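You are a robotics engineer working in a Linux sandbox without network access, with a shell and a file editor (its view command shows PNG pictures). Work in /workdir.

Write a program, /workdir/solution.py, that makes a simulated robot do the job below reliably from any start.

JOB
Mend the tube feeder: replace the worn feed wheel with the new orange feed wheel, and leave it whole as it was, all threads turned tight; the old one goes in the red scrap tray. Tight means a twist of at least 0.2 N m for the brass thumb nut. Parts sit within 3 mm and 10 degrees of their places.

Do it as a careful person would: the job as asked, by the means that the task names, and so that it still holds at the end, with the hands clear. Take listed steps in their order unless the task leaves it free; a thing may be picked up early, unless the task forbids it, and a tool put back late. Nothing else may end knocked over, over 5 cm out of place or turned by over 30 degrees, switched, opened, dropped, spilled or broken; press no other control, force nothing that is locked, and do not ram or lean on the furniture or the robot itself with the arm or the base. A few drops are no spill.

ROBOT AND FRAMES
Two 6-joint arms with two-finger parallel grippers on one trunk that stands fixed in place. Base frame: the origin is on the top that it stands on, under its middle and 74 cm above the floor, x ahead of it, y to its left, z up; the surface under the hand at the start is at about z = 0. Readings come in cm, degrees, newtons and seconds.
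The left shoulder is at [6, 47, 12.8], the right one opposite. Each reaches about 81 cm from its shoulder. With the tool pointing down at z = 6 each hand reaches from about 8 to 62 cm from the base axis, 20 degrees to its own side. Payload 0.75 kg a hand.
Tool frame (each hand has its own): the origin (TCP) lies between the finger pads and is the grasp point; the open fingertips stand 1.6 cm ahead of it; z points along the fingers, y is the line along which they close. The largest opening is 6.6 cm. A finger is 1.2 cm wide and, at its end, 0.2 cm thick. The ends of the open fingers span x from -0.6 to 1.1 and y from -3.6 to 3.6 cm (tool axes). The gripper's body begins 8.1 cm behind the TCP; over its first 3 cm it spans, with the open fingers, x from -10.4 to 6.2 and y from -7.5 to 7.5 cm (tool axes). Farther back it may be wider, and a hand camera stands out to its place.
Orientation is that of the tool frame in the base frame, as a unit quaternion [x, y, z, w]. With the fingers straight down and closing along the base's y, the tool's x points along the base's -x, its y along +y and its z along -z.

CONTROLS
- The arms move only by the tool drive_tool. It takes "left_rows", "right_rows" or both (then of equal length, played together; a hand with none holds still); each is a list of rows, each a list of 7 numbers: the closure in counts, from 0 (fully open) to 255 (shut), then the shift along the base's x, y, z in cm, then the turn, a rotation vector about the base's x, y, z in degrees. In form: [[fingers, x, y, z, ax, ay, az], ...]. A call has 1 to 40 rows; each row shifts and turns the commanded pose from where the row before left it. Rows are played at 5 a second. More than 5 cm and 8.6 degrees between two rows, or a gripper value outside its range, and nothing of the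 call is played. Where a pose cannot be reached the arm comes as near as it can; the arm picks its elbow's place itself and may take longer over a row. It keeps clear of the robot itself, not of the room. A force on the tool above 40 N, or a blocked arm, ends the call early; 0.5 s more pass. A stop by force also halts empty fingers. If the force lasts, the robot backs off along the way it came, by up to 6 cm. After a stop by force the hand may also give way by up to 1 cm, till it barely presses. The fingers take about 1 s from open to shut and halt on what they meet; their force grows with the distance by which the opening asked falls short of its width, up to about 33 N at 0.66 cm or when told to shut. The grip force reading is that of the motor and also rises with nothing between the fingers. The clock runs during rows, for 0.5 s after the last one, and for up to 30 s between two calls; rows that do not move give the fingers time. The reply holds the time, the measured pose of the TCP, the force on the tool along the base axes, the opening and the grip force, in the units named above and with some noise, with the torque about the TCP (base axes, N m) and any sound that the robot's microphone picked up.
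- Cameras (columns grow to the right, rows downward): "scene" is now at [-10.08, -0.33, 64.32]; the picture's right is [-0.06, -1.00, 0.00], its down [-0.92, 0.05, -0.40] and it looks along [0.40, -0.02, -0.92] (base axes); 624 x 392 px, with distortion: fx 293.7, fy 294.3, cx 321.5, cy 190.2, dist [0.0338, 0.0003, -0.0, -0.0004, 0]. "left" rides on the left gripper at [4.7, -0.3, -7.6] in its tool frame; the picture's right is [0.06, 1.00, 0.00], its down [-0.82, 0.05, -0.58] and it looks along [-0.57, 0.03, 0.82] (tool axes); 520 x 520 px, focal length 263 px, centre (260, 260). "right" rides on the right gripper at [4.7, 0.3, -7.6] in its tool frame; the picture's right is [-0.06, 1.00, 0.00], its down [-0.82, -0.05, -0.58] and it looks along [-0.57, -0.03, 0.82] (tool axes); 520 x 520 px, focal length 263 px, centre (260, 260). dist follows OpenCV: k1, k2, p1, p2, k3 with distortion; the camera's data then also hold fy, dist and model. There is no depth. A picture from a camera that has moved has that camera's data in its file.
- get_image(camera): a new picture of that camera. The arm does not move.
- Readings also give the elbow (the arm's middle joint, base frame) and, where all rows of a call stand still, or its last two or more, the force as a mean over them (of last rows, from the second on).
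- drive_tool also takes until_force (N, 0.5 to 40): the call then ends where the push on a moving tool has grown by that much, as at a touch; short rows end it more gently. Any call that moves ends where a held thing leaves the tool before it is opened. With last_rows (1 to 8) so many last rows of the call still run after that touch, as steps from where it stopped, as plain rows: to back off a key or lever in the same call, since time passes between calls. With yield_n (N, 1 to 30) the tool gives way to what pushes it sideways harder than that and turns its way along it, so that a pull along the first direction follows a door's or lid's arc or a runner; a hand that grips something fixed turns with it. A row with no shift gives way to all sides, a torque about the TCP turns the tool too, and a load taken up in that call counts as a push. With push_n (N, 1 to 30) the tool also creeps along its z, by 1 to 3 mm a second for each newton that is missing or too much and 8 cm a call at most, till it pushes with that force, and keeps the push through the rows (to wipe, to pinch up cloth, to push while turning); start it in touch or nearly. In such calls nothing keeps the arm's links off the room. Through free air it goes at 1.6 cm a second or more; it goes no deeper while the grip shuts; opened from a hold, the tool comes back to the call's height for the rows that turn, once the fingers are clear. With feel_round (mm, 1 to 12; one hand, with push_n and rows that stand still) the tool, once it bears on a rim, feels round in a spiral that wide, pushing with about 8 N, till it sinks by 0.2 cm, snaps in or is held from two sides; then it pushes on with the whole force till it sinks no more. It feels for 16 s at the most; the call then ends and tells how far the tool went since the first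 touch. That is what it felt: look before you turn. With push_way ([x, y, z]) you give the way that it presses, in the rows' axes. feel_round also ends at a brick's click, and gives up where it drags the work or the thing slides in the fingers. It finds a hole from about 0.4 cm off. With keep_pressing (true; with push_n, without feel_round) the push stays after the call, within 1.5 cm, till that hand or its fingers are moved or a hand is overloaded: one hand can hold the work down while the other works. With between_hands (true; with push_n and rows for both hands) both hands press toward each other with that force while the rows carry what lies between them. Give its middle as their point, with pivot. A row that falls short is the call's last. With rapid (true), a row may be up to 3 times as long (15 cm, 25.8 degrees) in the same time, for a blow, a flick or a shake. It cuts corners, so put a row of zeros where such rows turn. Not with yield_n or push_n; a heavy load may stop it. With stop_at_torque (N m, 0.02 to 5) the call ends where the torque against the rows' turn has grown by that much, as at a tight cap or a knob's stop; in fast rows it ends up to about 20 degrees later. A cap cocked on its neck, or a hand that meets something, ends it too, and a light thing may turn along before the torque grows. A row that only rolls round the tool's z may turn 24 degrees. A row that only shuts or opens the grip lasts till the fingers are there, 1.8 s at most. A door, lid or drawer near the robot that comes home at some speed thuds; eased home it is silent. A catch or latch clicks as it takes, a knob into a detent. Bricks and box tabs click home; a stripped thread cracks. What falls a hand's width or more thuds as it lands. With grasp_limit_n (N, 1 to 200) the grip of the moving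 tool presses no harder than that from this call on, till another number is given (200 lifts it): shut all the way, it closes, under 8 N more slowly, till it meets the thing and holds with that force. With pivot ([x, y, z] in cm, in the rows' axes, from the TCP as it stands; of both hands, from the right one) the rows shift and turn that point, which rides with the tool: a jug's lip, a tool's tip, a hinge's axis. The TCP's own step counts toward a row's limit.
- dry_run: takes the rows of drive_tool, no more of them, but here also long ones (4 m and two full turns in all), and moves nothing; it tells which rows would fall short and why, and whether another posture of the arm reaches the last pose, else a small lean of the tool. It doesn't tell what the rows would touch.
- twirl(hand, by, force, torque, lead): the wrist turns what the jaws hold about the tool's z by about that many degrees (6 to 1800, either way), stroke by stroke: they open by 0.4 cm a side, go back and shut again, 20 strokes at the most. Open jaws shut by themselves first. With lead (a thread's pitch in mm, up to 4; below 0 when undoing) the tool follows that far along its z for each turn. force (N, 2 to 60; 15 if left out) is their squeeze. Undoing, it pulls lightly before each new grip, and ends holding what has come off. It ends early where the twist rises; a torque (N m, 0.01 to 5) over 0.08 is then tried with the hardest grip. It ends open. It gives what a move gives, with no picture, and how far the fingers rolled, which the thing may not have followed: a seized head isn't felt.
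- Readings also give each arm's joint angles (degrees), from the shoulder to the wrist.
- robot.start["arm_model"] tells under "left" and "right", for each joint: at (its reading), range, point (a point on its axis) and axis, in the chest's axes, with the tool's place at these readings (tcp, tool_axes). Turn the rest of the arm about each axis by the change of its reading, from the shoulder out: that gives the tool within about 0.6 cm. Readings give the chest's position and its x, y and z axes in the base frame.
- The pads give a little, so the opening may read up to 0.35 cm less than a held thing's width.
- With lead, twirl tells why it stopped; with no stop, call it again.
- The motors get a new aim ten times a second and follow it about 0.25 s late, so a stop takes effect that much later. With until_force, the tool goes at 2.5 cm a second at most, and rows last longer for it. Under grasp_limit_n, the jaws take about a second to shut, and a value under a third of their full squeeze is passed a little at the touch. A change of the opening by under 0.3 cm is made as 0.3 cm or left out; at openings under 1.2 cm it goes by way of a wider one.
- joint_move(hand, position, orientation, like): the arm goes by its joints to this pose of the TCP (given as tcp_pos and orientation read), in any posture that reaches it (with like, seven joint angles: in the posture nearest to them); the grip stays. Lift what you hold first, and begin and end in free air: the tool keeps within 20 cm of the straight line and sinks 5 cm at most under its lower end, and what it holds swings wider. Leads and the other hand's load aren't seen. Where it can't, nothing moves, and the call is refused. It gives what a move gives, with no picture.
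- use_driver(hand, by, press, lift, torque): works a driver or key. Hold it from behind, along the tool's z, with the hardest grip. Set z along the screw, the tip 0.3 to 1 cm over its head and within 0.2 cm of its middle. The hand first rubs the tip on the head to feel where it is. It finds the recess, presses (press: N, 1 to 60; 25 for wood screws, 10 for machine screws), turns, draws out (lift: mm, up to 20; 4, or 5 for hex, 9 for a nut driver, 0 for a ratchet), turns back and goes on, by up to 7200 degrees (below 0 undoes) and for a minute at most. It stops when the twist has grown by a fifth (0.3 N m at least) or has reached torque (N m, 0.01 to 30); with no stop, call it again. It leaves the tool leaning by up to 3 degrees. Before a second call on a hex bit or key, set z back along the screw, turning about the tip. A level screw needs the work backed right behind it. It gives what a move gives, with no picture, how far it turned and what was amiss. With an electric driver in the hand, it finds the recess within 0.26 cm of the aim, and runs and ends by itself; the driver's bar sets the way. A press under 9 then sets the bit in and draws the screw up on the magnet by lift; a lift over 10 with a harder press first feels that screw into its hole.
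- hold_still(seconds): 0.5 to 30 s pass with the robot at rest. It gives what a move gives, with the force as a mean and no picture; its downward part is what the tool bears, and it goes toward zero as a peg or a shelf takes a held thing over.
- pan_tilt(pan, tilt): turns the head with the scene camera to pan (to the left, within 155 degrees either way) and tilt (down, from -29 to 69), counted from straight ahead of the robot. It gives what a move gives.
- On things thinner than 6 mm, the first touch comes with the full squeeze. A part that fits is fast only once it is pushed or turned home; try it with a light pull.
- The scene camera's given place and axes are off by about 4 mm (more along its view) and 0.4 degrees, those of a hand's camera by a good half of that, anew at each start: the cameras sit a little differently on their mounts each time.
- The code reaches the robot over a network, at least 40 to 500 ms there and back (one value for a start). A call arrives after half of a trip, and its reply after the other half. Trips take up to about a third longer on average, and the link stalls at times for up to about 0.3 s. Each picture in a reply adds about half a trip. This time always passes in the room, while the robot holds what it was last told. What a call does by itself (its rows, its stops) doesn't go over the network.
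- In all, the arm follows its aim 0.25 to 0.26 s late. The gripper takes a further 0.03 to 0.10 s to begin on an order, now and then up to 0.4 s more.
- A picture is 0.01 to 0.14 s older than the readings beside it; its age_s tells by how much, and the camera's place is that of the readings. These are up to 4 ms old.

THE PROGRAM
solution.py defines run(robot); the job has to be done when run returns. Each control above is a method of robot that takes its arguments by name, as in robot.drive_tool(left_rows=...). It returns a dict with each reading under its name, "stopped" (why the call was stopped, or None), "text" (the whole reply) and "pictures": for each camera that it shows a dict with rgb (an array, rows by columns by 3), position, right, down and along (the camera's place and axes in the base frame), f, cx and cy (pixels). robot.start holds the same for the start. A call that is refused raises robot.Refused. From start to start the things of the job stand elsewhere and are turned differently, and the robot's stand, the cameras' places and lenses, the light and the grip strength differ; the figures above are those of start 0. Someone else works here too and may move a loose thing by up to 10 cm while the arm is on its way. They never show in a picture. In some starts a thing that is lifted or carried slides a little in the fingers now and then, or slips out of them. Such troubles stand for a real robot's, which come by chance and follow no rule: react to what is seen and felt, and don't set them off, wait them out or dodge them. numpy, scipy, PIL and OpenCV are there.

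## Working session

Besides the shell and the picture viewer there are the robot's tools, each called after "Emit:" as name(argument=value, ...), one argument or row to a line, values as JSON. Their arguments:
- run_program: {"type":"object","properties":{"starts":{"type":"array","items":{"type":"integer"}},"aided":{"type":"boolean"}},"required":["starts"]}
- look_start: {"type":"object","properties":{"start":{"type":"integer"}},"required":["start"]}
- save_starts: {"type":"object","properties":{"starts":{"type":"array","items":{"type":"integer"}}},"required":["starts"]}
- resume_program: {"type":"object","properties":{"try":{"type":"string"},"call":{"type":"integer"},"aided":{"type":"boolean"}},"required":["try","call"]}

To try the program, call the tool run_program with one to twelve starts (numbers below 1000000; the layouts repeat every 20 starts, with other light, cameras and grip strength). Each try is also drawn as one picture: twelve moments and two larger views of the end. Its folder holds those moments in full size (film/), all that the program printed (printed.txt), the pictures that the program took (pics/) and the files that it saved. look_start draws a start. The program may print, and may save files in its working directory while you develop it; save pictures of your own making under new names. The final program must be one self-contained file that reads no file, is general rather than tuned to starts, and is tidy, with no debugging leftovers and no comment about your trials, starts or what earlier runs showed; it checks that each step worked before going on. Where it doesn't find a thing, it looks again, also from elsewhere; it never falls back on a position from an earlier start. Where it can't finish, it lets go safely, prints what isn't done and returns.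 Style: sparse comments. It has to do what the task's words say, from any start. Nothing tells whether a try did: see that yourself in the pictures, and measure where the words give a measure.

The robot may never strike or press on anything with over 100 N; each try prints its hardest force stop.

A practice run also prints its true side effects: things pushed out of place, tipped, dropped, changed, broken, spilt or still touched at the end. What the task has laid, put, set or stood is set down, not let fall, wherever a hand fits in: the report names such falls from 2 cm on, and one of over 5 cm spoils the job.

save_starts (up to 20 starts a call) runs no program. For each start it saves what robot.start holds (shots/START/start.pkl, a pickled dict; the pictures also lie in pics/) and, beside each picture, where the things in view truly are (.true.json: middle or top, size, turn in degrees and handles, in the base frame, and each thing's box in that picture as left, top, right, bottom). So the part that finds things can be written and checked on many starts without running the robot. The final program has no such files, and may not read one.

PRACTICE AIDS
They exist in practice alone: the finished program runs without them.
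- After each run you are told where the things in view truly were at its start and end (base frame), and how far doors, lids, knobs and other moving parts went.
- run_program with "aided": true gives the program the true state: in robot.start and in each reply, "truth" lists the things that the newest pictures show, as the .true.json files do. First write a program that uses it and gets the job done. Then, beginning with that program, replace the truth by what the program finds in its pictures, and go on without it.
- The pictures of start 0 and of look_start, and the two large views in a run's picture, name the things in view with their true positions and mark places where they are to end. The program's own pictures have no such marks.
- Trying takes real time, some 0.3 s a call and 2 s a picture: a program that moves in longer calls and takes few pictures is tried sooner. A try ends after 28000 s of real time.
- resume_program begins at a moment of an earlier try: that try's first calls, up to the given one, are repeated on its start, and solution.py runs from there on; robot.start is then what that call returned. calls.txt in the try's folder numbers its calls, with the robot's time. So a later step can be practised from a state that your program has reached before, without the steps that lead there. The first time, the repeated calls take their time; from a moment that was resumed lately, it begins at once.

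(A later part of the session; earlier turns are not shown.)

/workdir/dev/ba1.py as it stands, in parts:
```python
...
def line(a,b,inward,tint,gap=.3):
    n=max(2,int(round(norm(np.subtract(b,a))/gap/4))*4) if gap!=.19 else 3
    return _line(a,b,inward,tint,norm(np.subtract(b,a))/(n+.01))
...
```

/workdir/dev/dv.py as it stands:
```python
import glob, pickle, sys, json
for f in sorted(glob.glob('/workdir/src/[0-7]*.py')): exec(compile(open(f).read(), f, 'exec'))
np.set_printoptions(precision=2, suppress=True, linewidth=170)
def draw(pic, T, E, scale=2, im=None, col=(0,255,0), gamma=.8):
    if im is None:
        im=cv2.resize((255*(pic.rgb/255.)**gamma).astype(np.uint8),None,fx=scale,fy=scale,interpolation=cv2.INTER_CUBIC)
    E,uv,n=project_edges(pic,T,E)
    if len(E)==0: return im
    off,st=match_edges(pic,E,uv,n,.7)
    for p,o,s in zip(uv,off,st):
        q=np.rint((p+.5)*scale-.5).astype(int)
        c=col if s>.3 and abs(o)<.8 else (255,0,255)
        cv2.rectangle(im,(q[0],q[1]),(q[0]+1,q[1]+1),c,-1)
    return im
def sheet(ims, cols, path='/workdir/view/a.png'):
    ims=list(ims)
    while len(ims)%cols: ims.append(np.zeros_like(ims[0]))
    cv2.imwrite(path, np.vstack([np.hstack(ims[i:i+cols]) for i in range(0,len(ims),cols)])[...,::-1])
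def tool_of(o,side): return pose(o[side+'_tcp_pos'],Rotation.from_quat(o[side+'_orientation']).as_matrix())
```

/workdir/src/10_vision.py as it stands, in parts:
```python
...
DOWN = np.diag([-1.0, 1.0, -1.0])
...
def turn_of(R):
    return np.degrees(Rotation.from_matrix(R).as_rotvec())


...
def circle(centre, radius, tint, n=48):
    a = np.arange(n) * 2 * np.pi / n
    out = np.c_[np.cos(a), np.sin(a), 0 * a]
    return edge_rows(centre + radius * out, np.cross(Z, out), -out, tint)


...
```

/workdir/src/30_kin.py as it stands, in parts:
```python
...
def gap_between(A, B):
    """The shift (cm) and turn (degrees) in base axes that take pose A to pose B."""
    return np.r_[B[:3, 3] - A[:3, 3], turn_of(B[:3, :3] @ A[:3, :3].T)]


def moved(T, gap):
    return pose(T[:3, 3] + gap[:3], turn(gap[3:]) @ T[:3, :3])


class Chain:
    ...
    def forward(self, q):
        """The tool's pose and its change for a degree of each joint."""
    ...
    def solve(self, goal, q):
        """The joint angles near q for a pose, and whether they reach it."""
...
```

```bash
cd /workdir && cut -c1-230 runs/008_start10/log.txt | head -60
```

```text
[0] cycle
[4] track left 0.9 432 [-0.09  0.11  0.1  -1.33  2.44 -0.99] at [-0.26  8.26 18.38] [([28.0, 8.0, 11.3], -90.0, 0)]
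[10] track left 0.92 373 [-0.03 -0.    0.02 -0.11  0.   -0.06] at [-0.02  7.98 15.57] [([28.0, 8.0, 11.3], -90.0, 0)]
[16] track left 0.93 311 [-0.04 -0.04  0.    0.05  0.02 -0.1 ] at [-0.03  7.92 12.59] [([28.0, 8.0, 11.3], -90.0, 0)]
[17] 20.6 [ 0.19  8.23 13.36] yaw -179.0 w 3.9 0.0 F [-3.6, 6.2, -0.9] T [-0.11, -0.03, 0.06] 
[22] 28.9 [ 0.1   8.11 12.66] yaw 91.1 w 2.7 33.2 F [-0.6, 2.8, -6.6] T [-0.09, -0.13, -0.12] 
[23] 32.7 [ 0.62  7.98 12.06] yaw -177.3 w 3.9 0.0 F [4.7, -7.6, 0.6] T [0.04, -0.02, 0.06] 
[27] 40.3 [ 0.06  8.11 12.75] yaw 92.5 w 2.7 33.1 F [0.6, -0.5, -6.1] T [0.02, -0.2, -0.13] 
[28] 44.1 [ 0.26  7.92 12.07] yaw -175.9 w 3.9 0.1 F [3.4, -7.2, 0.7] T [0.05, 0.03, 0.1] 
[32] 51.4 [ 0.06  8.09 12.83] yaw 94.2 w 2.7 32.4 F [-0.3, 0.1, -8.2] T [-0.16, -0.07, -0.13] 
[33] 55.2 [ 0.56  8.16 12.14] yaw -174.4 w 3.9 0.1 F [3.3, -6.7, 0.5] T [0.03, 0.07, 0.07] 
[37] 62.8 [ 0.08  8.08 13.  ] yaw 95.6 w 2.7 32.7 F [-2.5, 2.2, -9.0] T [-0.19, -0.19, -0.07] 
[38] 66.7 [ 0.57  8.03 12.35] yaw -172.8 w 3.9 0.0 F [3.9, -7.4, 1.2] T [0.05, 0.08, 0.1] 
[43] 75.3 [ 0.1   8.01 13.01] yaw 96.8 w 2.7 32.9 F [-0.8, 3.9, -6.0] T [0.0, -0.17, -0.1] 
[44] 79.1 [ 0.58  7.78 12.37] yaw -171.4 w 3.9 0.1 F [3.2, -6.3, -0.2] T [-0.04, 0.02, 0.05] 
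[48] 86.6 [ 0.06  8.05 13.19] yaw 98.2 w 2.7 32.8 F [-1.9, 6.0, -11.1] T [-0.12, -0.13, -0.13] 
[49] 90.4 [ 0.3   7.74 12.68] yaw -170.1 w 3.9 0.0 F [3.3, -7.4, 0.1] T [0.04, 0.05, 0.06] 
[53] 97.4 [ 0.11  7.84 13.11] yaw 99.7 w 2.67 32.4 F [2.4, -2.3, -7.9] T [-0.14, -0.04, -0.09] 
[54] 101.3 [ 0.27  7.76 12.7 ] yaw -168.8 w 3.87 0.1 F [5.0, -7.3, 0.2] T [0.06, 0.09, 0.05] 
[59] 109.4 [ 0.09  8.   13.24] yaw 101.5 w 2.67 33.1 F [0.1, 1.1, -8.8] T [-0.13, -0.11, -0.1] 
[60] 113.2 [ 0.5   8.02 12.73] yaw -167.2 w 3.87 0.1 F [3.7, -6.8, 0.4] T [-0.01, 0.01, 0.07] 
[65] 121.3 [ 0.11  8.02 13.27] yaw 102.6 w 2.67 33.7 F [-0.2, 2.6, -2.0] T [-0.01, -0.05, -0.12] 
[66] 125.1 [ 0.52  7.88 12.91] yaw -166.2 w 3.87 0.0 F [3.4, -7.2, 0.7] T [0.03, 0.03, 0.06] 
[71] 133.3 [ 0.04  8.09 13.61] yaw 103.9 w 2.67 32.8 F [-2.2, 4.4, -3.3] T [-0.07, -0.03, -0.06] 
[72] 137.1 [ 0.44  7.85 12.82] yaw -164.9 w 3.87 0.0 F [3.4, -6.5, 0.1] T [-0.01, 0.03, 0.09] 
[76] 144.4 [ 0.04  8.11 13.53] yaw 105.1 w 2.67 33.2 F [1.4, -1.3, -3.7] T [-0.11, -0.07, -0.11] 
[77] 148.2 [ 0.36  8.05 12.87] yaw -163.5 w 3.87 0.0 F [4.9, -7.2, 0.6] T [0.08, 0.05, 0.05] 
[81] 155.3 [ 0.08  7.99 13.69] yaw 106.5 w 2.67 32.6 F [2.1, -3.2, -2.9] T [-0.07, -0.11, -0.08] 
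[82] 159.1 [ 0.41  7.81 13.11] yaw -161.9 w 3.87 0.0 F [4.4, -7.9, 0.5] T [0.04, 0.05, 0.07] 
[88] 168.2 [-0.27  7.69 14.18] yaw 107.3 w 2.67 32.8 F [-0.3, 0.6, -4.2] T [-0.06, 0.0, -0.04] 
[89] 172.0 [ 0.14  7.62 13.8 ] yaw -161.2 w 3.87 0.1 F [4.5, -6.8, 0.0] T [0.0, 0.03, 0.08] 
[93] 179.2 [-0.09  7.77 13.7 ] yaw 108.2 w 0.0 25.9 F [-0.3, 1.3, -4.2] T [-0.09, -0.02, -0.07] 
[94] 183.4 [ 0.27  7.62 13.23] yaw -160.7 w 3.9 0.2 F [3.7, -7.4, 0.5] T [0.09, 0.01, 0.08] 
[95] track left 0.93 234 [-0.16 -0.02 -0.03  0.42 -0.95 -0.02] at [ 0.11  7.61 13.2 ] [([-10.9, 26.3, -73.0], 37.0, 180)]
[104] track left 0.77 167 [ 0.03  0.07  0.06 -0.2  -0.3  -0.11] at [-0.44  8.44 15.41] [([-10.9, 26.3, -73.0], 37.0, 180)]
[112] track left 0.85 165 [-0.    0.01  0.01 -0.17 -0.33 -0.01] at [-0.76  8.05 15.36] [([-10.9, 26.3, -73.0], 37.0, 180)]
[114] 201.2 [-0.76  7.87 15.18] yaw -238.5 w 0.0 25.9 F [-0.6, 1.1, -0.2] T [-0.07, 0.0, 0.04] 
[116] 203.5 [-0.72  7.83 15.04] yaw -238.6 w 0.0 26.1 F [0.6, 0.0, 2.9] T [0.06, 0.03, 0.01] 
[118] 205.7 [-0.73  7.81 14.64] yaw -238.7 w 0.0 26.0 F [0.6, -0.5, 2.4] T [0.01, 0.04, 0.05] 
[120] 207.9 [-0.76  7.86 14.32] yaw -238.6 w 0.0 26.1 F [0.8, -0.2, 2.4] T [0.07, 0.06, 0.02] 
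[121] track left 0.85 140 [ 0.03  0.03 -0.04 -0.25 -0.04 -0.18] at [-0.73  7.89 14.28] [([-10.9, 26.3, -73.0], 37.0, 180)]
[122] 208.9 [-0.75  7.88 14.28] yaw -238.7 w 0.0 25.6 F [0.3, 0.8, 1.3] T [0.04, 0.06, -0.02] left hand out of reach, approached as far as the arm can: row 1 (row 1: joint 6 at its end (1 is at the shoulder); short by 0.1 cm and 2
[123] 209.8 [-0.82  7.85 14.21] yaw -238.9 w 0.0 25.5 F [1.9, -2.4, 2.0] T [0.07, 0.04, 0.01] left hand out of reach, approached as far as the arm can: row 1 (row 1: joint 6 at its end (1 is at the shoulder); short by 0.1 cm and 2
[124] 210.6 [-0.89  7.87 14.16] yaw -239.0 w 0.0 26.3 F [1.2, -1.1, 3.2] T [-0.02, 0.09, 0.0] left hand out of reach, approached as far as the arm can: row 1 (row 1: joint 6 at its end (1 is at the shoulder); short by 0.1 cm and 2
[125] 211.4 [-0.96  7.77 14.11] yaw -239.3 w 0.0 25.5 F [0.7, -0.3, 1.9] T [0.05, 0.04, 0.01] left hand out of reach, approached as far as the arm can: row 1 (row 1: joint 6 at its end (1 is at the shoulder); short by 0.1 cm and 2
[126] 212.2 [-1.07  7.73 14.13] yaw -239.5 w 0.0 25.1 F [0.6, -1.1, 1.5] T [0.02, 0.03, 0.02] left hand out of reach, approached as far as the arm can: row 1 (row 1: joint 6 at its end (1 is at the shoulder); short by 0.1 cm and 2
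[127] 213.0 [-1.14  7.72 14.11] yaw -239.6 w 0.0 26.2 F [1.3, -1.4, 1.8] T [0.04, 0.04, 0.02] left hand out of reach, approached as far as the arm can: row 1 (row 1: joint 6 at its end (1 is at the shoulder); short by 0.1 cm and 2
[128] track left 0.82 131 [-0.    0.01 -0.01 -0.07 -0.2  -0.05] at [-1.14  7.73 14.1 ] [([-10.9, 26.3, -73.0], 37.0, 180)]
[129] 214.6 [-1.32  7.96 14.45] yaw -239.7 w 0.0 25.4 F [-2.0, 4.2, -2.8] T [-0.1, 0.0, 0.01] 
[130] track left 0.83 136 [-0.02 -0.02  0.   -0.09 -0.17 -0.05] at [-1.34  7.94 14.45] [([-10.9, 26.3, -73.0], 37.0, 180)]
[131] 215.9 [-1.18  7.66 14.22] yaw -239.7 w 0.0 26.2 F [0.8, -1.7, 1.7] T [0.02, 0.09, 0.02] 
[132] 220.1 [-1.4   7.6  13.35] yaw 88.8 w 3.9 0.1 F [2.2, -3.9, -0.7] T [-0.04, -0.01, -0.04] 
[137] 228.2 [ 0.59  8.04 12.68] yaw -180.4 w 0.0 25.9 F [1.8, -2.8, 0.5] T [-0.06, -0.02, 0.07] 
[138] 232.0 [ 0.13  7.84 12.54] yaw 88.3 w 3.9 0.0 F [3.2, -5.6, 0.5] T [0.0, 0.07, -0.05] 
[144] 240.7 [ 0.25  7.61 12.86] yaw -181.0 w 0.0 25.7 F [3.1, -4.4, 1.5] T [0.09, 0.06, 0.08] 
[145] 244.3 [-0.18  7.45 12.46] yaw 87.8 w 3.9 0.1 F [3.5, -6.9, 0.9] T [0.05, -0.03, -0.06] 
[150] 252.3 [ 0.43  7.68 12.65] yaw -181.3 w 0.0 25.8 F [4.2, -6.7, 4.0] T [0.02, 0.12, 0.1] 
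[151] 256.1 [ 0.24  7.49 12.58] yaw 88.1 w 3.9 0.1 F [2.4, -5.1, 1.6] T [0.07, 0.0, -0.04] 
[157] 264.8 [ 0.03  7.63 13.09] yaw -181.4 w 0.0 25.9 F [3.8, -7.8, 1.5] T [0.01, 0.05, 0.09] 
[158] 268.6 [-0.37  7.4  13.1 ] yaw 88.0 w 3.9 0.1 F [4.0, -7.4, 0.2] T [0.04, 0.09, 0.0] 
```

```bash
cd /workdir/dev && cat > cmd1.py <<'E'
from dv import *
def series(run,s,side):
    st=pickle.load(open(f'/workdir/shots/{s}/start.pkl','rb')); ch=Chain(st,side)
    log=pickle.load(open(f'/workdir/runs/{run}/log.pkl','rb'))
    C=tool_of(st,side); rows=[]
    for i,(name,k,o,p) in enumerate(log):
        if name!='drive_tool' or side+'_rows' not in k: continue
        for r in k[side+'_rows']: C=moved(C,np.array(r[1:],float))
        M=tool_of(o,side)
        if o['stopped'] or 'out of reach' in o['text']: break
        q=ch.solve(M,np.array(o[side+'_joint angles'])[ch.used])[0]; qc=ch.solve(C,q)[0]; J=ch.forward(q)[1]
        tau=J.T@np.r_[np.array(o[side+'_force'])/100*180/np.pi,o[side+'_torque']]
        rows.append(np.r_[i,qc-q,tau,gap_between(M,C),q])
    return np.array(rows),st
if __name__=='__main__':
  for run,s,side in (('007_start9',9,'left'),('007_start9',9,'right'),('008_start10',10,'left'),('008_start9',9,'left')):
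    A,st=series(run,s,side); print(run,side,len(A),'start',st[side+'_tcp_pos'],turn_of(tool_of(st,side)[:3,:3]@DOWN.T),st[side+'_force'],st[side+'_torque'])
    print(' gap mean',A[:,13:19].mean(0),'sd',A[:,13:19].std(0))
    for j in range(6):
        c=np.polyfit(A[:,7+j],A[:,1+j],1); r=A[:,1+j]-np.polyval(c,A[:,7+j])
        c2=np.polyfit(A[:,1+j],A[:,7+j],1); r2=A[:,7+j]-np.polyval(c2,A[:,1+j])
        print('  j',j,'deg/Nm',c.round(3),'res',r.std().round(3),' Nm/deg',c2.round(3),r2.std().round(3),'e range',np.percentile(A[:,1+j],[5,50,95]))
E
python3 cmd1.py
```

```text
007_start9 left 315 start [28.27, 21.33, 30.39] [ 0.8   0.8  -0.11] [-0.1, 0.9, 0.0] [0.03, -0.02, -0.03]
 gap mean [ 0.27 -0.24  0.53 -0.99 -0.97  0.13] sd [0.17 0.21 0.52 0.96 0.73 0.3 ]
  j 0 deg/Nm [-0.47  0.03] res 0.46  Nm/deg [-0.13  0.03] 0.239 e range [-0.84  0.11  0.61]
  j 1 deg/Nm [-0.25 -0.33] res 0.64  Nm/deg [-1.12  0.04] 1.368 e range [-1.59 -0.57  0.66]
  j 2 deg/Nm [-0.21 -0.34] res 0.351  Nm/deg [-2.48 -0.75] 1.212 e range [-1.13 -0.34  0.4 ]
  j 3 deg/Nm [-1.52 -0.47] res 0.854  Nm/deg [-0.03 -0.02] 0.126 e range [-1.23 -0.91  1.25]
  j 4 deg/Nm [-0.02 -0.48] res 0.487  Nm/deg [-0.07 -0.19] 0.857 e range [-1.35 -0.47  0.36]
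  j 5 deg/Nm [-0.33  0.26] res 0.682  Nm/deg [-0. -0.] 0.052 e range [-0.97  0.44  1.18]
007_start9 right 156 start [27.8, -7.34, 26.95] [-1.03  0.57  0.34] [-0.2, 0.4, 0.3] [-0.02, -0.01, -0.04]
 gap mean [ 0.06  0.32  0.5   1.56 -0.27  0.02] sd [0.18 0.16 0.6  0.93 1.25 0.41]
  j 0 deg/Nm [-0.3  -0.07] res 0.601  Nm/deg [-0.08 -0.03] 0.301 e range [-0.92 -0.21  0.89]
  j 1 deg/Nm [-0.15 -0.47] res 0.779  Nm/deg [-1.1   0.21] 2.136 e range [-1.63 -0.75  0.89]
  j 2 deg/Nm [-0.2   0.04] res 0.693  Nm/deg [-1.34  0.17] 1.782 e range [-1.4   0.27  1.01]
  j 3 deg/Nm [-0.26  0.28] res 1.296  Nm/deg [-0.   -0.01] 0.125 e range [-1.49  0.38  1.65]
  j 4 deg/Nm [ 0.13 -0.93] res 0.856  Nm/deg [ 0.17 -0.17] 0.984 e range [-1.96 -1.32  0.63]
  j 5 deg/Nm [ 0.26 -0.11] res 0.676  Nm/deg [0.   0.02] 0.058 e range [-1.13 -0.08  0.85]
008_start10 left 91 start [32.78, 13.24, 26.98] [ 1.03  0.8  -0.34] [-0.1, 1.0, -0.1] [0.01, -0.01, 0.05]
 gap mean [ 0.13 -0.3   0.14 -2.1  -1.25 -0.12] sd [0.21 0.16 0.39 0.91 0.8  0.62]
  j 0 deg/Nm [-0.03  0.09] res 0.402  Nm/deg [-0.01 -0.01] 0.25 e range [-0.62  0.11  0.65]
  j 1 deg/Nm [ 0.06 -1.09] res 0.889  Nm/deg [0.09 0.56] 1.093 e range [-2.19 -0.98  0.79]
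  j 2 deg/Nm [-0.32  1.42] res 1.023  Nm/deg [-0.82  1.27] 1.633 e range [-1.33  1.57  2.82]
  j 3 deg/Nm [-1.71 -0.2 ] res 0.684  Nm/deg [-0.06 -0.04] 0.123 e range [-0.82 -0.45  1.47]
  j 4 deg/Nm [ 0.23 -2.71] res 1.33  Nm/deg [0.16 0.3 ] 1.112 e range [-3.87 -3.25  0.5 ]
  j 5 deg/Nm [-2.65  0.11] res 0.518  Nm/deg [-0.04 -0.01] 0.062 e range [-0.7   0.17  0.97]
008_start9 left 51 start [28.27, 21.33, 30.39] [ 0.8   0.8  -0.11] [-0.1, 0.9, 0.0] [0.03, -0.02, -0.03]
 gap mean [ 0.18 -0.08 -0.2   0.31  0.4  -0.25] sd [0.04 0.1  0.16 0.33 0.41 0.62]
  j 0 deg/Nm [-0.52 -0.24] res 0.268  Nm/deg [-0.34  0.03] 0.216 e range [-0.65 -0.41  0.23]
  j 1 deg/Nm [-0.1   0.58] res 0.155  Nm/deg [-1.37 -0.13] 0.581 e range [0.45 0.73 0.84]
  j 2 deg/Nm [-0.17 -0.68] res 0.237  Nm/deg [-1.47 -1.8 ] 0.7 e range [-0.71 -0.51 -0.26]
  j 3 deg/Nm [-0.61  0.35] res 0.455  Nm/deg [-0.11  0.22] 0.19 e range [-0.64  0.41  0.72]
  j 4 deg/Nm [0.12 0.33] res 0.179  Nm/deg [ 0.33 -0.31] 0.291 e range [-0.01  0.34  0.54]
  j 5 deg/Nm [-1.55 -0.44] res 0.407  Nm/deg [-0.2  -0.01] 0.146 e range [-1.3  -0.65  0.12]
```

```bash
cd /workdir/dev && cat > cmd2.py <<'E'
from cmd1 import *
A,st=series('008_start10',10,'left')
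log=pickle.load(open(f'/workdir/runs/008_start10/log.pkl','rb'))
for r in A[:45]:
    k=log[int(r[0])][1]['left_rows']
    print(int(r[0]),len(k),'gap',r[13:19],'e',r[1:7],'tau',r[7:13])
print(st['arm_model']['left'])
E
python3 cmd2.py
```

```text
0 10 gap [ 0.15  0.13 -0.6   0.37  0.23 -0.21] e [-0.41  0.24  0.98 -0.11 -0.8  -0.63] tau [ 0.27 -0.12 -1.42  0.24 -0.82  0.03]
2 12 gap [ 0.24 -0.36  0.1  -0.24  0.07  0.08] e [-0.11  0.77 -1.34  0.18  0.4  -0.04] tau [-0.22  0.79  2.08 -0.11  1.28 -0.03]
4 3 gap [ 0.03 -0.22 -0.41  0.65  0.17  0.21] e [ 0.17  0.99 -0.71 -0.16  0.39  0.39] tau [-0.02 -0.93 -0.9  -0.07 -0.14 -0.08]
5 2 gap [ 0.14 -0.41 -0.02  0.    0.11 -0.07] e [ 0.05  0.9  -1.34  0.1   0.49 -0.06] tau [-0.62  0.24  1.35 -0.25  0.89 -0.05]
6 2 gap [ 0.45 -0.34  0.95 -1.28 -0.47 -0.05] e [-0.39 -0.16 -1.59  0.2   0.38 -0.48] tau [0.33 1.21 0.99 0.16 0.1  0.07]
7 2 gap [ 0.39 -0.31  0.43 -0.39  0.06 -0.32] e [-0.36  0.59 -1.72  0.25  0.78 -0.75] tau [-0.07  0.27  0.26 -0.02  0.14  0.03]
8 2 gap [ 0.26 -0.38  0.18 -0.15  0.14 -0.34] e [-0.14  0.82 -1.59  0.2   0.68 -0.53] tau [0.14 0.44 1.68 0.1  1.02 0.06]
10 6 gap [ 0.22 -0.26  0.18 -0.04  0.13  0.01] e [-0.15  0.65 -1.32  0.14  0.7  -0.18] tau [0.04 0.02 0.33 0.03 0.32 0.04]
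11 3 gap [ 0.13 -0.14 -0.59  0.83  0.49  0.52] e [-0.08  1.27 -0.81  0.04  0.52  0.41] tau [ 0.07 -1.   -0.98  0.02 -0.19 -0.04]
12 2 gap [ 0.1  -0.25 -0.4   0.33  0.25  0.31] e [ 0.01  0.97 -0.71  0.07  0.16  0.3 ] tau [-0.09 -0.54  0.01 -0.15  0.26 -0.1 ]
13 2 gap [-0.01 -0.19  0.51 -0.41  0.1  -0.12] e [ 0.   -0.13 -0.81  0.3   0.62 -0.22] tau [-0.16 -0.08 -1.86 -0.17 -1.37 -0.07]
14 2 gap [ 0.25 -0.31  0.83 -0.96 -0.41 -0.18] e [-0.13 -0.29 -1.17  0.1   0.4  -0.35] tau [0.18 1.02 1.05 0.07 0.25 0.05]
16 8 gap [ 0.02 -0.61  0.07 -2.32 -1.29 -1.39] e [ 0.39 -0.83  1.09 -0.09 -2.95 -0.86] tau [-0.05  0.26  1.95  0.09  1.31  0.06]
17 3 gap [-0.21 -0.24  0.48 -2.69 -1.73 -0.33] e [ 0.5  -2.13  2.36 -0.32 -3.41  0.41] tau [-0.48 -0.79 -2.52 -0.23 -1.45 -0.02]
18 2 gap [ 0.18 -0.15  0.52 -2.65 -1.69  0.22] e [-0.   -1.87  1.89 -0.3  -3.13  0.45] tau [ 0.1  -0.31 -2.29 -0.01 -1.52 -0.05]
19 2 gap [ 0.36 -0.39 -0.02 -2.15 -1.31  0.42] e [-0.1  -0.65  1.06 -0.18 -2.91  0.5 ] tau [ 0.35  0.25  0.76  0.1   0.46 -0.04]
20 2 gap [ 0.44 -0.5   0.01 -2.35 -1.45  0.49] e [-0.12 -0.57  0.89 -0.22 -3.05  0.57] tau [ 0.03  0.27  2.18  0.    1.46 -0.02]
21 16 gap [ 0.25 -0.52  0.78 -2.88  0.08  0.33] e [-0.61 -0.87 -0.23  1.5  -1.39 -0.56] tau [-0.27  2.83  2.45 -0.22  0.35 -0.11]
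22 15 gap [-0.28 -0.37  0.55 -2.74 -1.49 -1.51] e [ 0.56 -2.07  2.09 -0.1  -3.19 -0.72] tau [-0.17 -0.32 -2.46 -0.16 -1.74  0.06]
23 3 gap [-0.23 -0.27  0.5  -2.89 -1.48 -0.64] e [ 0.4  -2.12  2.28 -0.02 -3.42 -0.06] tau [-0.17  0.26 -1.86 -0.17 -1.49 -0.01]
24 3 gap [ 0.16 -0.33 -0.07 -2.07 -1.43  0.26] e [ 0.15 -0.9   1.57 -0.36 -3.15  0.64] tau [ 0.14 -0.47  0.15 -0.03  0.37 -0.05]
25 2 gap [ 0.29 -0.39 -0.12 -1.95 -1.39  0.3 ] e [ 0.04 -0.59  1.18 -0.36 -2.93  0.58] tau [-0.06  0.63  1.92  0.03  1.06 -0.07]
26 16 gap [ 0.09 -0.46  0.72 -2.82  0.08  0.44] e [-0.46 -1.07  0.2   1.47 -1.56 -0.29] tau [ 0.01  2.66  1.48 -0.23 -0.27 -0.12]
27 15 gap [-0.12 -0.25  0.57 -2.74 -1.66 -1.37] e [ 0.38 -2.18  2.22 -0.27 -3.3  -0.71] tau [ 0.18 -0.32 -2.22  0.07 -1.51  0.1 ]
28 2 gap [ 0.1  -0.08  0.39 -2.8  -1.69 -0.3 ] e [ 0.01 -2.09  2.46 -0.22 -3.64 -0.07] tau [-0.59 -0.51 -2.32 -0.28 -1.44  0.08]
29 3 gap [ 0.4  -0.15 -0.17 -1.89 -1.54  0.62] e [-0.15 -0.88  1.74 -0.54 -3.22  0.74] tau [-0.18 -0.21 -0.24 -0.08 -0.01 -0.05]
30 2 gap [ 0.45 -0.23 -0.17 -1.9  -1.52  0.48] e [-0.17 -0.69  1.45 -0.5  -3.13  0.58] tau [ 0.1   0.44  1.58  0.01  0.9  -0.03]
31 16 gap [ 0.33 -0.25  0.65 -2.49  0.03  0.51] e [-0.77 -0.98  0.22  1.26 -1.41 -0.48] tau [ 0.22  3.51  2.25  0.08 -0.18 -0.13]
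32 15 gap [-0.17 -0.3   0.51 -2.56 -1.72 -1.05] e [ 0.5  -2.    2.08 -0.36 -3.17 -0.27] tau [ 0.16 -0.22 -2.03  0.1  -1.42  0.06]
33 3 gap [-0.14 -0.23  0.44 -2.63 -1.79 -0.18] e [ 0.46 -2.01  2.24 -0.43 -3.37  0.53] tau [-0.06 -0.62 -2.35 -0.16 -1.4  -0.08]
34 3 gap [ 0.34 -0.22 -0.18 -1.95 -1.57  0.5 ] e [-0.03 -0.86  1.73 -0.56 -3.3   0.77] tau [ 0.52 -0.14  0.14  0.19  0.24 -0.05]
35 2 gap [ 0.41 -0.3  -0.31 -1.9  -1.44  0.6 ] e [-0.11 -0.52  1.45 -0.44 -3.25  0.77] tau [ 0.03  0.29  1.7   0.04  1.09 -0.06]
36 16 gap [ 0.25 -0.3   0.55 -2.67  0.04  0.44] e [-0.68 -1.03  0.48  1.35 -1.77 -0.46] tau [ 0.56  3.78  3.15  0.19  0.31 -0.06]
37 15 gap [-0.25 -0.24  0.38 -2.64 -1.86 -1.29] e [ 0.61 -2.23  2.69 -0.46 -3.7  -0.34] tau [ 0.06 -0.5  -2.42  0.05 -1.56  0.09]
38 3 gap [-0.22 -0.23  0.44 -2.86 -1.77 -0.37] e [ 0.51 -2.2   2.53 -0.32 -3.67  0.4 ] tau [-0.32 -0.1  -2.23 -0.24 -1.57  0.02]
39 2 gap [ 0.28 -0.18 -0.14 -1.9  -1.48  0.57] e [-0.01 -0.92  1.74 -0.5  -3.16  0.82] tau [ 0.09 -0.33  0.45 -0.03  0.56 -0.07]
40 2 gap [ 0.43 -0.38 -0.06 -2.1  -1.4   0.64] e [-0.14 -0.58  1.04 -0.3  -2.94  0.72] tau [ 0.53  0.59  2.26  0.28  1.35 -0.09]
41 2 gap [ 0.44 -0.46 -0.08 -1.95 -1.47 -0.  ] e [-0.05 -0.39  0.8  -0.41 -2.81  0.17] tau [-0.23  0.87  2.53 -0.13  1.43 -0.03]
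42 16 gap [ 0.33 -0.41  0.76 -3.17 -0.1   0.69] e [-0.75 -1.2   0.32  1.48 -1.94 -0.31] tau [-0.45  2.61  2.61 -0.36  0.63 -0.09]
43 15 gap [-0.15 -0.16  0.56 -2.51 -1.75 -1.37] e [ 0.44 -2.26  2.38 -0.45 -3.21 -0.6 ] tau [ 0.12  0.03 -1.78  0.06 -1.43  0.05]
44 3 gap [-0.04 -0.26  0.49 -2.54 -1.72 -0.46] e [ 0.35 -1.82  1.85 -0.36 -3.08  0.12] tau [ 0.29 -0.24 -2.52  0.08 -1.74  0.07]
45 2 gap [ 0.19 -0.52 -0.02 -2.21 -1.71 -0.12] e [ 0.31 -0.77  1.26 -0.53 -3.23  0.46] tau [-0.15  0.69  2.34 -0.01  1.37 -0.07]
46 2 gap [ 0.28 -0.6  -0.16 -2.   -1.6  -0.03] e [ 0.26 -0.34  0.88 -0.53 -3.04  0.51] tau [ 0.1   0.35  2.01  0.04  1.32 -0.07]
47 16 gap [ 0.14 -0.58  0.71 -3.24  0.03  0.32] e [-0.5  -1.07  0.22  1.62 -1.98 -0.45] tau [-0.46  4.8   4.61 -0.25  0.98 -0.12]
48 15 gap [-0.11 -0.24  0.39 -2.56 -1.81 -1.61] e [ 0.47 -2.07  2.42 -0.51 -3.53 -0.77] tau [ 0.3  -0.   -2.03  0.12 -1.55  0.05]
{'at': [51.55, 16.85, 0.0, 59.37, 0.04, 105.12, 51.25], 'range': [[-175.0, 175.0], [-104.0, 70.0], [0.0, 0.0], [2.0, 178.0], [-175.0, 175.0], [-105.0, 126.0], [-175.0, 175.0]], 'point': [[6.0, 47.0, -4.8], [6.0, 47.0, 0.0], [6.0, 47.0, 0.0], [14.95, 35.73, 26.99], [27.03, 20.52, 31.75], [33.07, 12.91, 34.14], [32.91, 13.1, 23.66]], 'axis': [[0.0, 0.0, -1.0], [0.7831, 0.6219, 0.0], [0.0, 0.0, 0.0], [0.7831, 0.6219, 0.0], [-0.604, 0.7606, -0.2382], [0.7832, 0.6218, -0.0007], [0.0151, -0.0178, 0.9997]], 'slides': [False, False, False, False, False, False, False], 'tcp': [32.78, 13.27, 14.17], 'tool_axes': [[-0.9999, 0.0044, 0.0144], [0.0046, 0.9998, 0.0177], [-0.0143, 0.0178, -0.9997]]}
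```

```bash
cd /workdir/dev && sed -i 's/C=tool_of(st,side); rows=\[\]/C=pose(st[side+"_tcp_pos"],DOWN); rows=[]/' cmd1.py && python3 cmd1.py; python3 - <<'E'
from dv import *
for s in range(20):
    st=pickle.load(open(f'/workdir/shots/{s}/start.pkl','rb'))
    print(s,*[(np.array(st[side+'_tcp_pos']),turn_of(tool_of(st,side)[:3,:3]@DOWN.T)) for side in ('left','right')],st['head pan, tilt'])
E
```

```text
007_start9 left 315 start [28.27, 21.33, 30.39] [ 0.8   0.8  -0.11] [-0.1, 0.9, 0.0] [0.03, -0.02, -0.03]
 gap mean [ 0.27 -0.24  0.53 -1.52 -0.66  0.24] sd [0.17 0.21 0.52 0.69 0.35 0.29]
  j 0 deg/Nm [-0.42 -0.21] res 0.199  Nm/deg [-0.51 -0.08] 0.219 e range [-0.56 -0.23  0.18]
  j 1 deg/Nm [-0.18 -0.58] res 0.61  Nm/deg [-1.04 -0.15] 1.446 e range [-1.7  -0.81  0.38]
  j 2 deg/Nm [-0.27  0.01] res 0.286  Nm/deg [-2.73  0.07] 0.918 e range [-0.9  -0.06  0.72]
  j 3 deg/Nm [-0.16  0.1 ] res 0.184  Nm/deg [-0.08  0.  ] 0.128 e range [-0.17  0.09  0.41]
  j 4 deg/Nm [-0.05 -0.94] res 0.491  Nm/deg [-0.14 -0.29] 0.854 e range [-1.46 -1.03  0.01]
  j 5 deg/Nm [-3.77 -0.08] res 0.233  Nm/deg [-0.11 -0.01] 0.04 e range [-0.52 -0.07  0.47]
007_start9 right 156 start [27.8, -7.34, 26.95] [-1.03  0.57  0.34] [-0.2, 0.4, 0.3] [-0.02, -0.01, -0.04]
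 gap mean [ 0.06  0.32  0.5   1.68 -0.53 -0.33] sd [0.18 0.16 0.6  0.65 0.36 0.38]
  j 0 deg/Nm [-0.38  0.02] res 0.24  Nm/deg [-0.49 -0.01] 0.274 e range [-0.44  0.08  0.41]
  j 1 deg/Nm [-0.14 -0.6 ] res 0.648  Nm/deg [-1.47 -0.2 ] 2.07 e range [-1.71 -0.96  0.17]
  j 2 deg/Nm [-0.2   0.24] res 0.363  Nm/deg [-2.85  0.76] 1.381 e range [-0.84  0.25  0.97]
  j 3 deg/Nm [-0.2   0.06] res 0.26  Nm/deg [-0.05 -0.01] 0.125 e range [-0.33  0.05  0.49]
  j 4 deg/Nm [ 0.08 -1.2 ] res 0.506  Nm/deg [0.3  0.03] 0.983 e range [-1.85 -1.33 -0.11]
  j 5 deg/Nm [-3.06  0.47] res 0.203  Nm/deg [-0.14  0.08] 0.044 e range [-0.06  0.39  0.86]
008_start10 left 91 start [32.78, 13.24, 26.98] [ 1.03  0.8  -0.34] [-0.1, 1.0, -0.1] [0.01, -0.01, 0.05]
 gap mean [ 0.13 -0.3   0.14 -1.49 -0.79  0.26] sd [0.21 0.16 0.39 0.46 0.21 0.6 ]
  j 0 deg/Nm [-0.24  0.03] res 0.239  Nm/deg [-0.25 -0.01] 0.242 e range [-0.3  -0.    0.41]
  j 1 deg/Nm [-0.02 -0.55] res 0.641  Nm/deg [-0.05  0.43] 1.095 e range [-1.4  -0.7   0.38]
  j 2 deg/Nm [-0.25  0.61] res 0.356  Nm/deg [-2.58  1.61] 1.152 e range [-0.31  0.52  1.58]
  j 3 deg/Nm [-0.21 -0.02] res 0.137  Nm/deg [-0.18 -0.03] 0.126 e range [-0.2  -0.02  0.23]
  j 4 deg/Nm [ 0.1  -1.67] res 0.368  Nm/deg [0.88 1.34] 1.082 e range [-2.36 -1.69 -1.09]
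  j 5 deg/Nm [-5.56  0.29] res 0.286  Nm/deg [-0.11  0.03] 0.04 e range [-0.51  0.52  0.94]
008_start9 left 51 start [28.27, 21.33, 30.39] [ 0.8   0.8  -0.11] [-0.1, 0.9, 0.0] [0.03, -0.02, -0.03]
 gap mean [ 0.18 -0.08 -0.2  -0.42 -0.3  -0.07] sd [0.04 0.1  0.16 0.29 0.13 0.62]
  j 0 deg/Nm [-0.18 -0.13] res 0.082  Nm/deg [-1.17 -0.05] 0.212 e range [-0.27 -0.15 -0.03]
  j 1 deg/Nm [-0.12 -0.05] res 0.147  Nm/deg [-1.72 -0.94] 0.556 e range [0.03 0.11 0.17]
  j 2 deg/Nm [-0.12  0.17] res 0.188  Nm/deg [-1.78 -0.54] 0.713 e range [0.18 0.31 0.54]
  j 3 deg/Nm [-0.04 -0.04] res 0.109  Nm/deg [-0.11  0.19] 0.196 e range [-0.19 -0.05  0.15]
  j 4 deg/Nm [-0.08 -0.89] res 0.153  Nm/deg [-0.3  -0.47] 0.293 e range [-1.2  -0.85 -0.68]
  j 5 deg/Nm [-3.35  0.09] res 0.254  Nm/deg [-0.25  0.04] 0.07 e range [-1.08 -0.45  0.75]
0 (array([27.72,  7.95, 26.94]), array([ 1.15,  0.69, -0.46])) (array([ 30.59, -17.71,  27.11]), array([-0.8 ,  0.69,  0.34])) [-3.2, 66.5]
1 (array([39.56, 47.09, 26.6 ]), array([0.11, 1.03, 0.  ])) (array([ 35.47, -39.54,  27.21]), array([-0.23,  0.8 ,  0.11])) [-33.5, 56.0]
2 (array([33.62, 10.79, 26.96]), array([ 1.03,  0.8 , -0.46])) (array([ 30.3 , -18.29,  30.27]), array([-0.8 ,  0.69,  0.23])) [6.5, 64.9]
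3 (array([30.64, 17.76, 29.25]), array([ 0.92,  0.69, -0.23])) (array([27.95, -6.9 , 26.96]), array([-1.03,  0.57,  0.46])) [-1.9, 51.5]
4 (array([32.08, 14.91, 26.98]), array([ 1.03,  0.92, -0.34])) (array([ 31.21, -16.61,  27.04]), array([-1.03,  0.8 ,  0.34])) [-11.7, 68.8]
5 (array([28.48,  4.57, 26.93]), array([ 1.15,  0.69, -0.46])) (array([ 38.91, -38.59,  27.12]), array([-0.34,  1.15,  0.  ])) [-30.3, 66.0]
6 (array([35.1 , 40.31, 32.07]), array([0.34, 0.92, 0.  ])) (array([ 30.03, -47.07,  32.42]), array([ 0.  ,  0.92, -0.46])) [17.4, 58.3]
7 (array([28.31,  5.56, 26.88]), array([ 1.15,  0.69, -0.46])) (array([ 33.2 , -25.44,  27.12]), array([-0.57,  0.92,  0.46])) [-4.3, 59.5]
8 (array([29.22, 20.07, 29.16]), array([ 0.92,  0.69, -0.23])) (array([27.81, -7.27, 26.98]), array([-1.03,  0.57,  0.46])) [-1.6, 65.2]
9 (array([28.27, 21.33, 30.39]), array([ 0.8 ,  0.8 , -0.11])) (array([27.8 , -7.34, 26.95]), array([-1.03,  0.57,  0.34])) [6.9, 59.2]
10 (array([32.78, 13.24, 26.98]), array([ 1.03,  0.8 , -0.34])) (array([ 32.76, -13.15,  27.01]), array([-0.92,  0.69,  0.46])) [-5.6, 51.7]
11 (array([26.75, 23.25, 33.01]), array([ 0.69,  0.46, -0.11])) (array([ 30.01, -46.95,  32.44]), array([-0.11,  0.92,  0.34])) [10.1, 62.9]
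12 (array([32.94, 12.7 , 26.97]), array([ 1.03,  0.8 , -0.23])) (array([ 31.97, -14.93,  27.06]), array([-0.8 ,  0.8 ,  0.46])) [-22.1, 62.4]
13 (array([31.61, 15.96, 27.02]), array([ 0.92,  0.69, -0.34])) (array([ 32.06, -14.88,  27.02]), array([-0.92,  0.69,  0.34])) [-0.8, 61.6]
14 (array([39.57, 46.87, 26.43]), array([ 0.11,  1.15, -0.23])) (array([ 33.81, -24.59,  27.08]), array([-0.69,  0.92,  0.23])) [-4.2, 55.8]
15 (array([32.38, 14.14, 26.98]), array([ 1.03,  0.8 , -0.34])) (array([ 31.7 , -15.52,  27.07]), array([-0.92,  0.8 ,  0.34])) [-15.7, 64.1]
16 (array([27.63,  8.52, 27.02]), array([ 1.03,  0.57, -0.34])) (array([ 30.47, -17.92,  27.02]), array([-0.92,  0.92,  0.23])) [2.0, 51.8]
17 (array([31.68, 15.71, 27.05]), array([ 0.92,  0.57, -0.34])) (array([ 33.01, -12.46,  26.97]), array([-0.92,  0.8 ,  0.34])) [9.5, 65.0]
18 (array([29.39, 19.75, 27.06]), array([ 1.03,  0.8 , -0.23])) (array([ 33.29, -11.49,  26.96]), array([-0.92,  0.8 ,  0.46])) [-8.1, 52.9]
19 (array([39.6, 47. , 26.5]), array([ 0.11,  1.15, -0.46])) (array([ 39.25, -36.94,  27.12]), array([-0.46,  1.03,  0.  ])) [-18.6, 68.8]
```

```bash
cd /workdir && python3 - <<'E'
import cv2,numpy as np
ims=[cv2.imread(f'runs/007_start9/film/{n}.png') for n in ('03_105s','09_642s','10_753s','11_878s')]
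print(ims[0].shape)
ims=[(255*(im/255.)**.6).astype(np.uint8) for im in ims]
cv2.imwrite('view/a.png',np.vstack([np.hstack(ims[:2]),np.hstack(ims[2:])]))
E
```

```text
(400, 640, 3)
```

View /workdir/view/a.png

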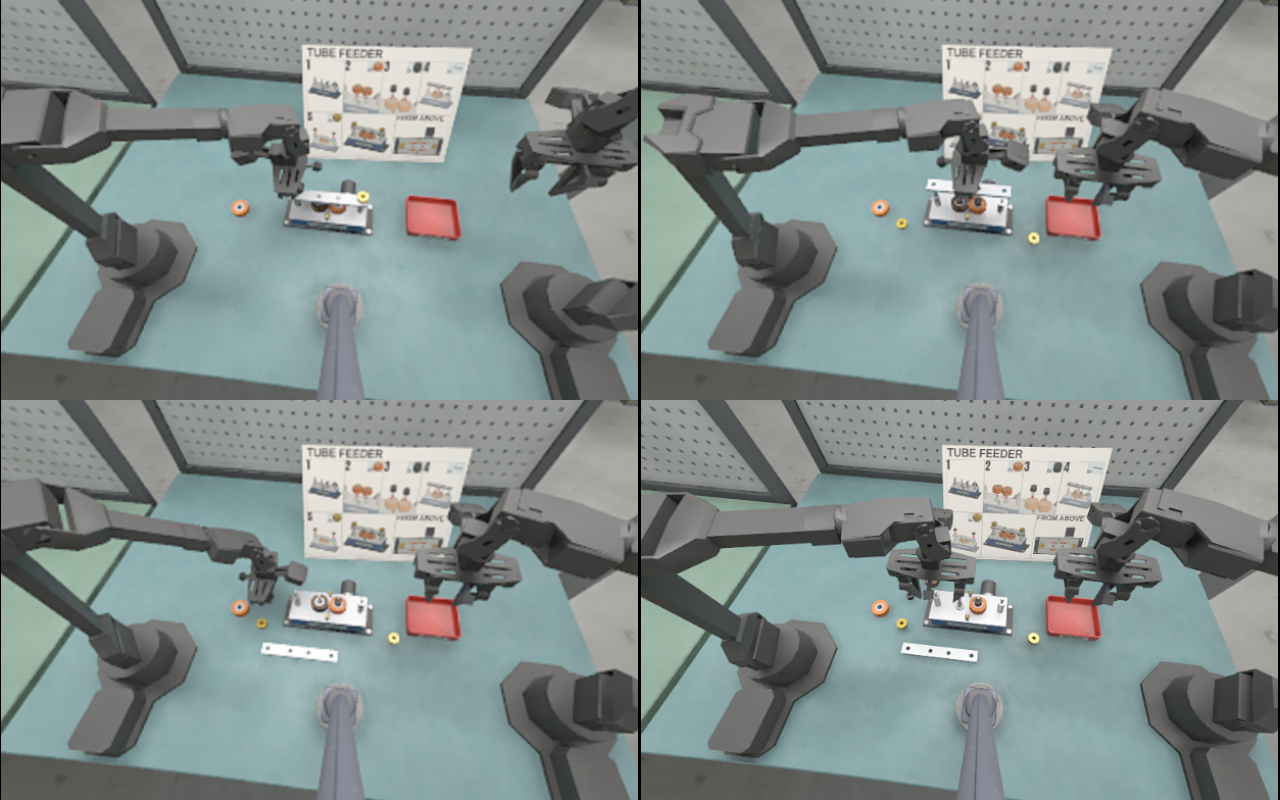

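```bash
cd /workdir/dev && cat > cmd3.py <<'E'
from cmd1 import *
A,st=series('007_start9',9,'left')
log=pickle.load(open(f'/workdir/runs/007_start9/log.pkl','rb'))
e=A[:,1:7]; q=A[:,19:25]; dq=np.diff(q,axis=0,prepend=q[:1]); dc=np.diff(q+e,axis=0,prepend=(q+e)[:1])
sel=np.where(A[:,0]>330)[0]
W,H=1500,260
im=np.full((5*H,W,3),255,np.uint8)
for k,j in enumerate((0,1,2,4,5)):
    lo,hi=e[sel,j].min()-.1,e[sel,j].max()+.1
    for v in np.arange(np.ceil(lo*4)/4,hi,.25):
        y=int(k*H+H-(v-lo)/(hi-lo)*H); cv2.line(im,(0,y),(W,y),(225,225,225)); cv2.putText(im,f'{v:.2f}',(0,y),0,.35,(0,0,0))
    cv2.line(im,(0,k*H),(W,k*H),(0,0,0))
    for n,i in enumerate(sel):
        x=40+int(n*(W-50)/len(sel)); y=int(k*H+H-(e[i,j]-lo)/(hi-lo)*H); d=dq[i,j]
        c=(150,150,150) if abs(d)<.015 else (220,0,0) if d>0 else (0,0,220)
        cv2.circle(im,(x,y),2 if abs(d)<.15 else 4 if abs(d)<1.5 else 7,c,-1 if abs(d)<1.5 else 1)
cv2.imwrite('/workdir/view/a.png',im[...,::-1])
E
python3 cmd3.py
```

```text
(no output)
```

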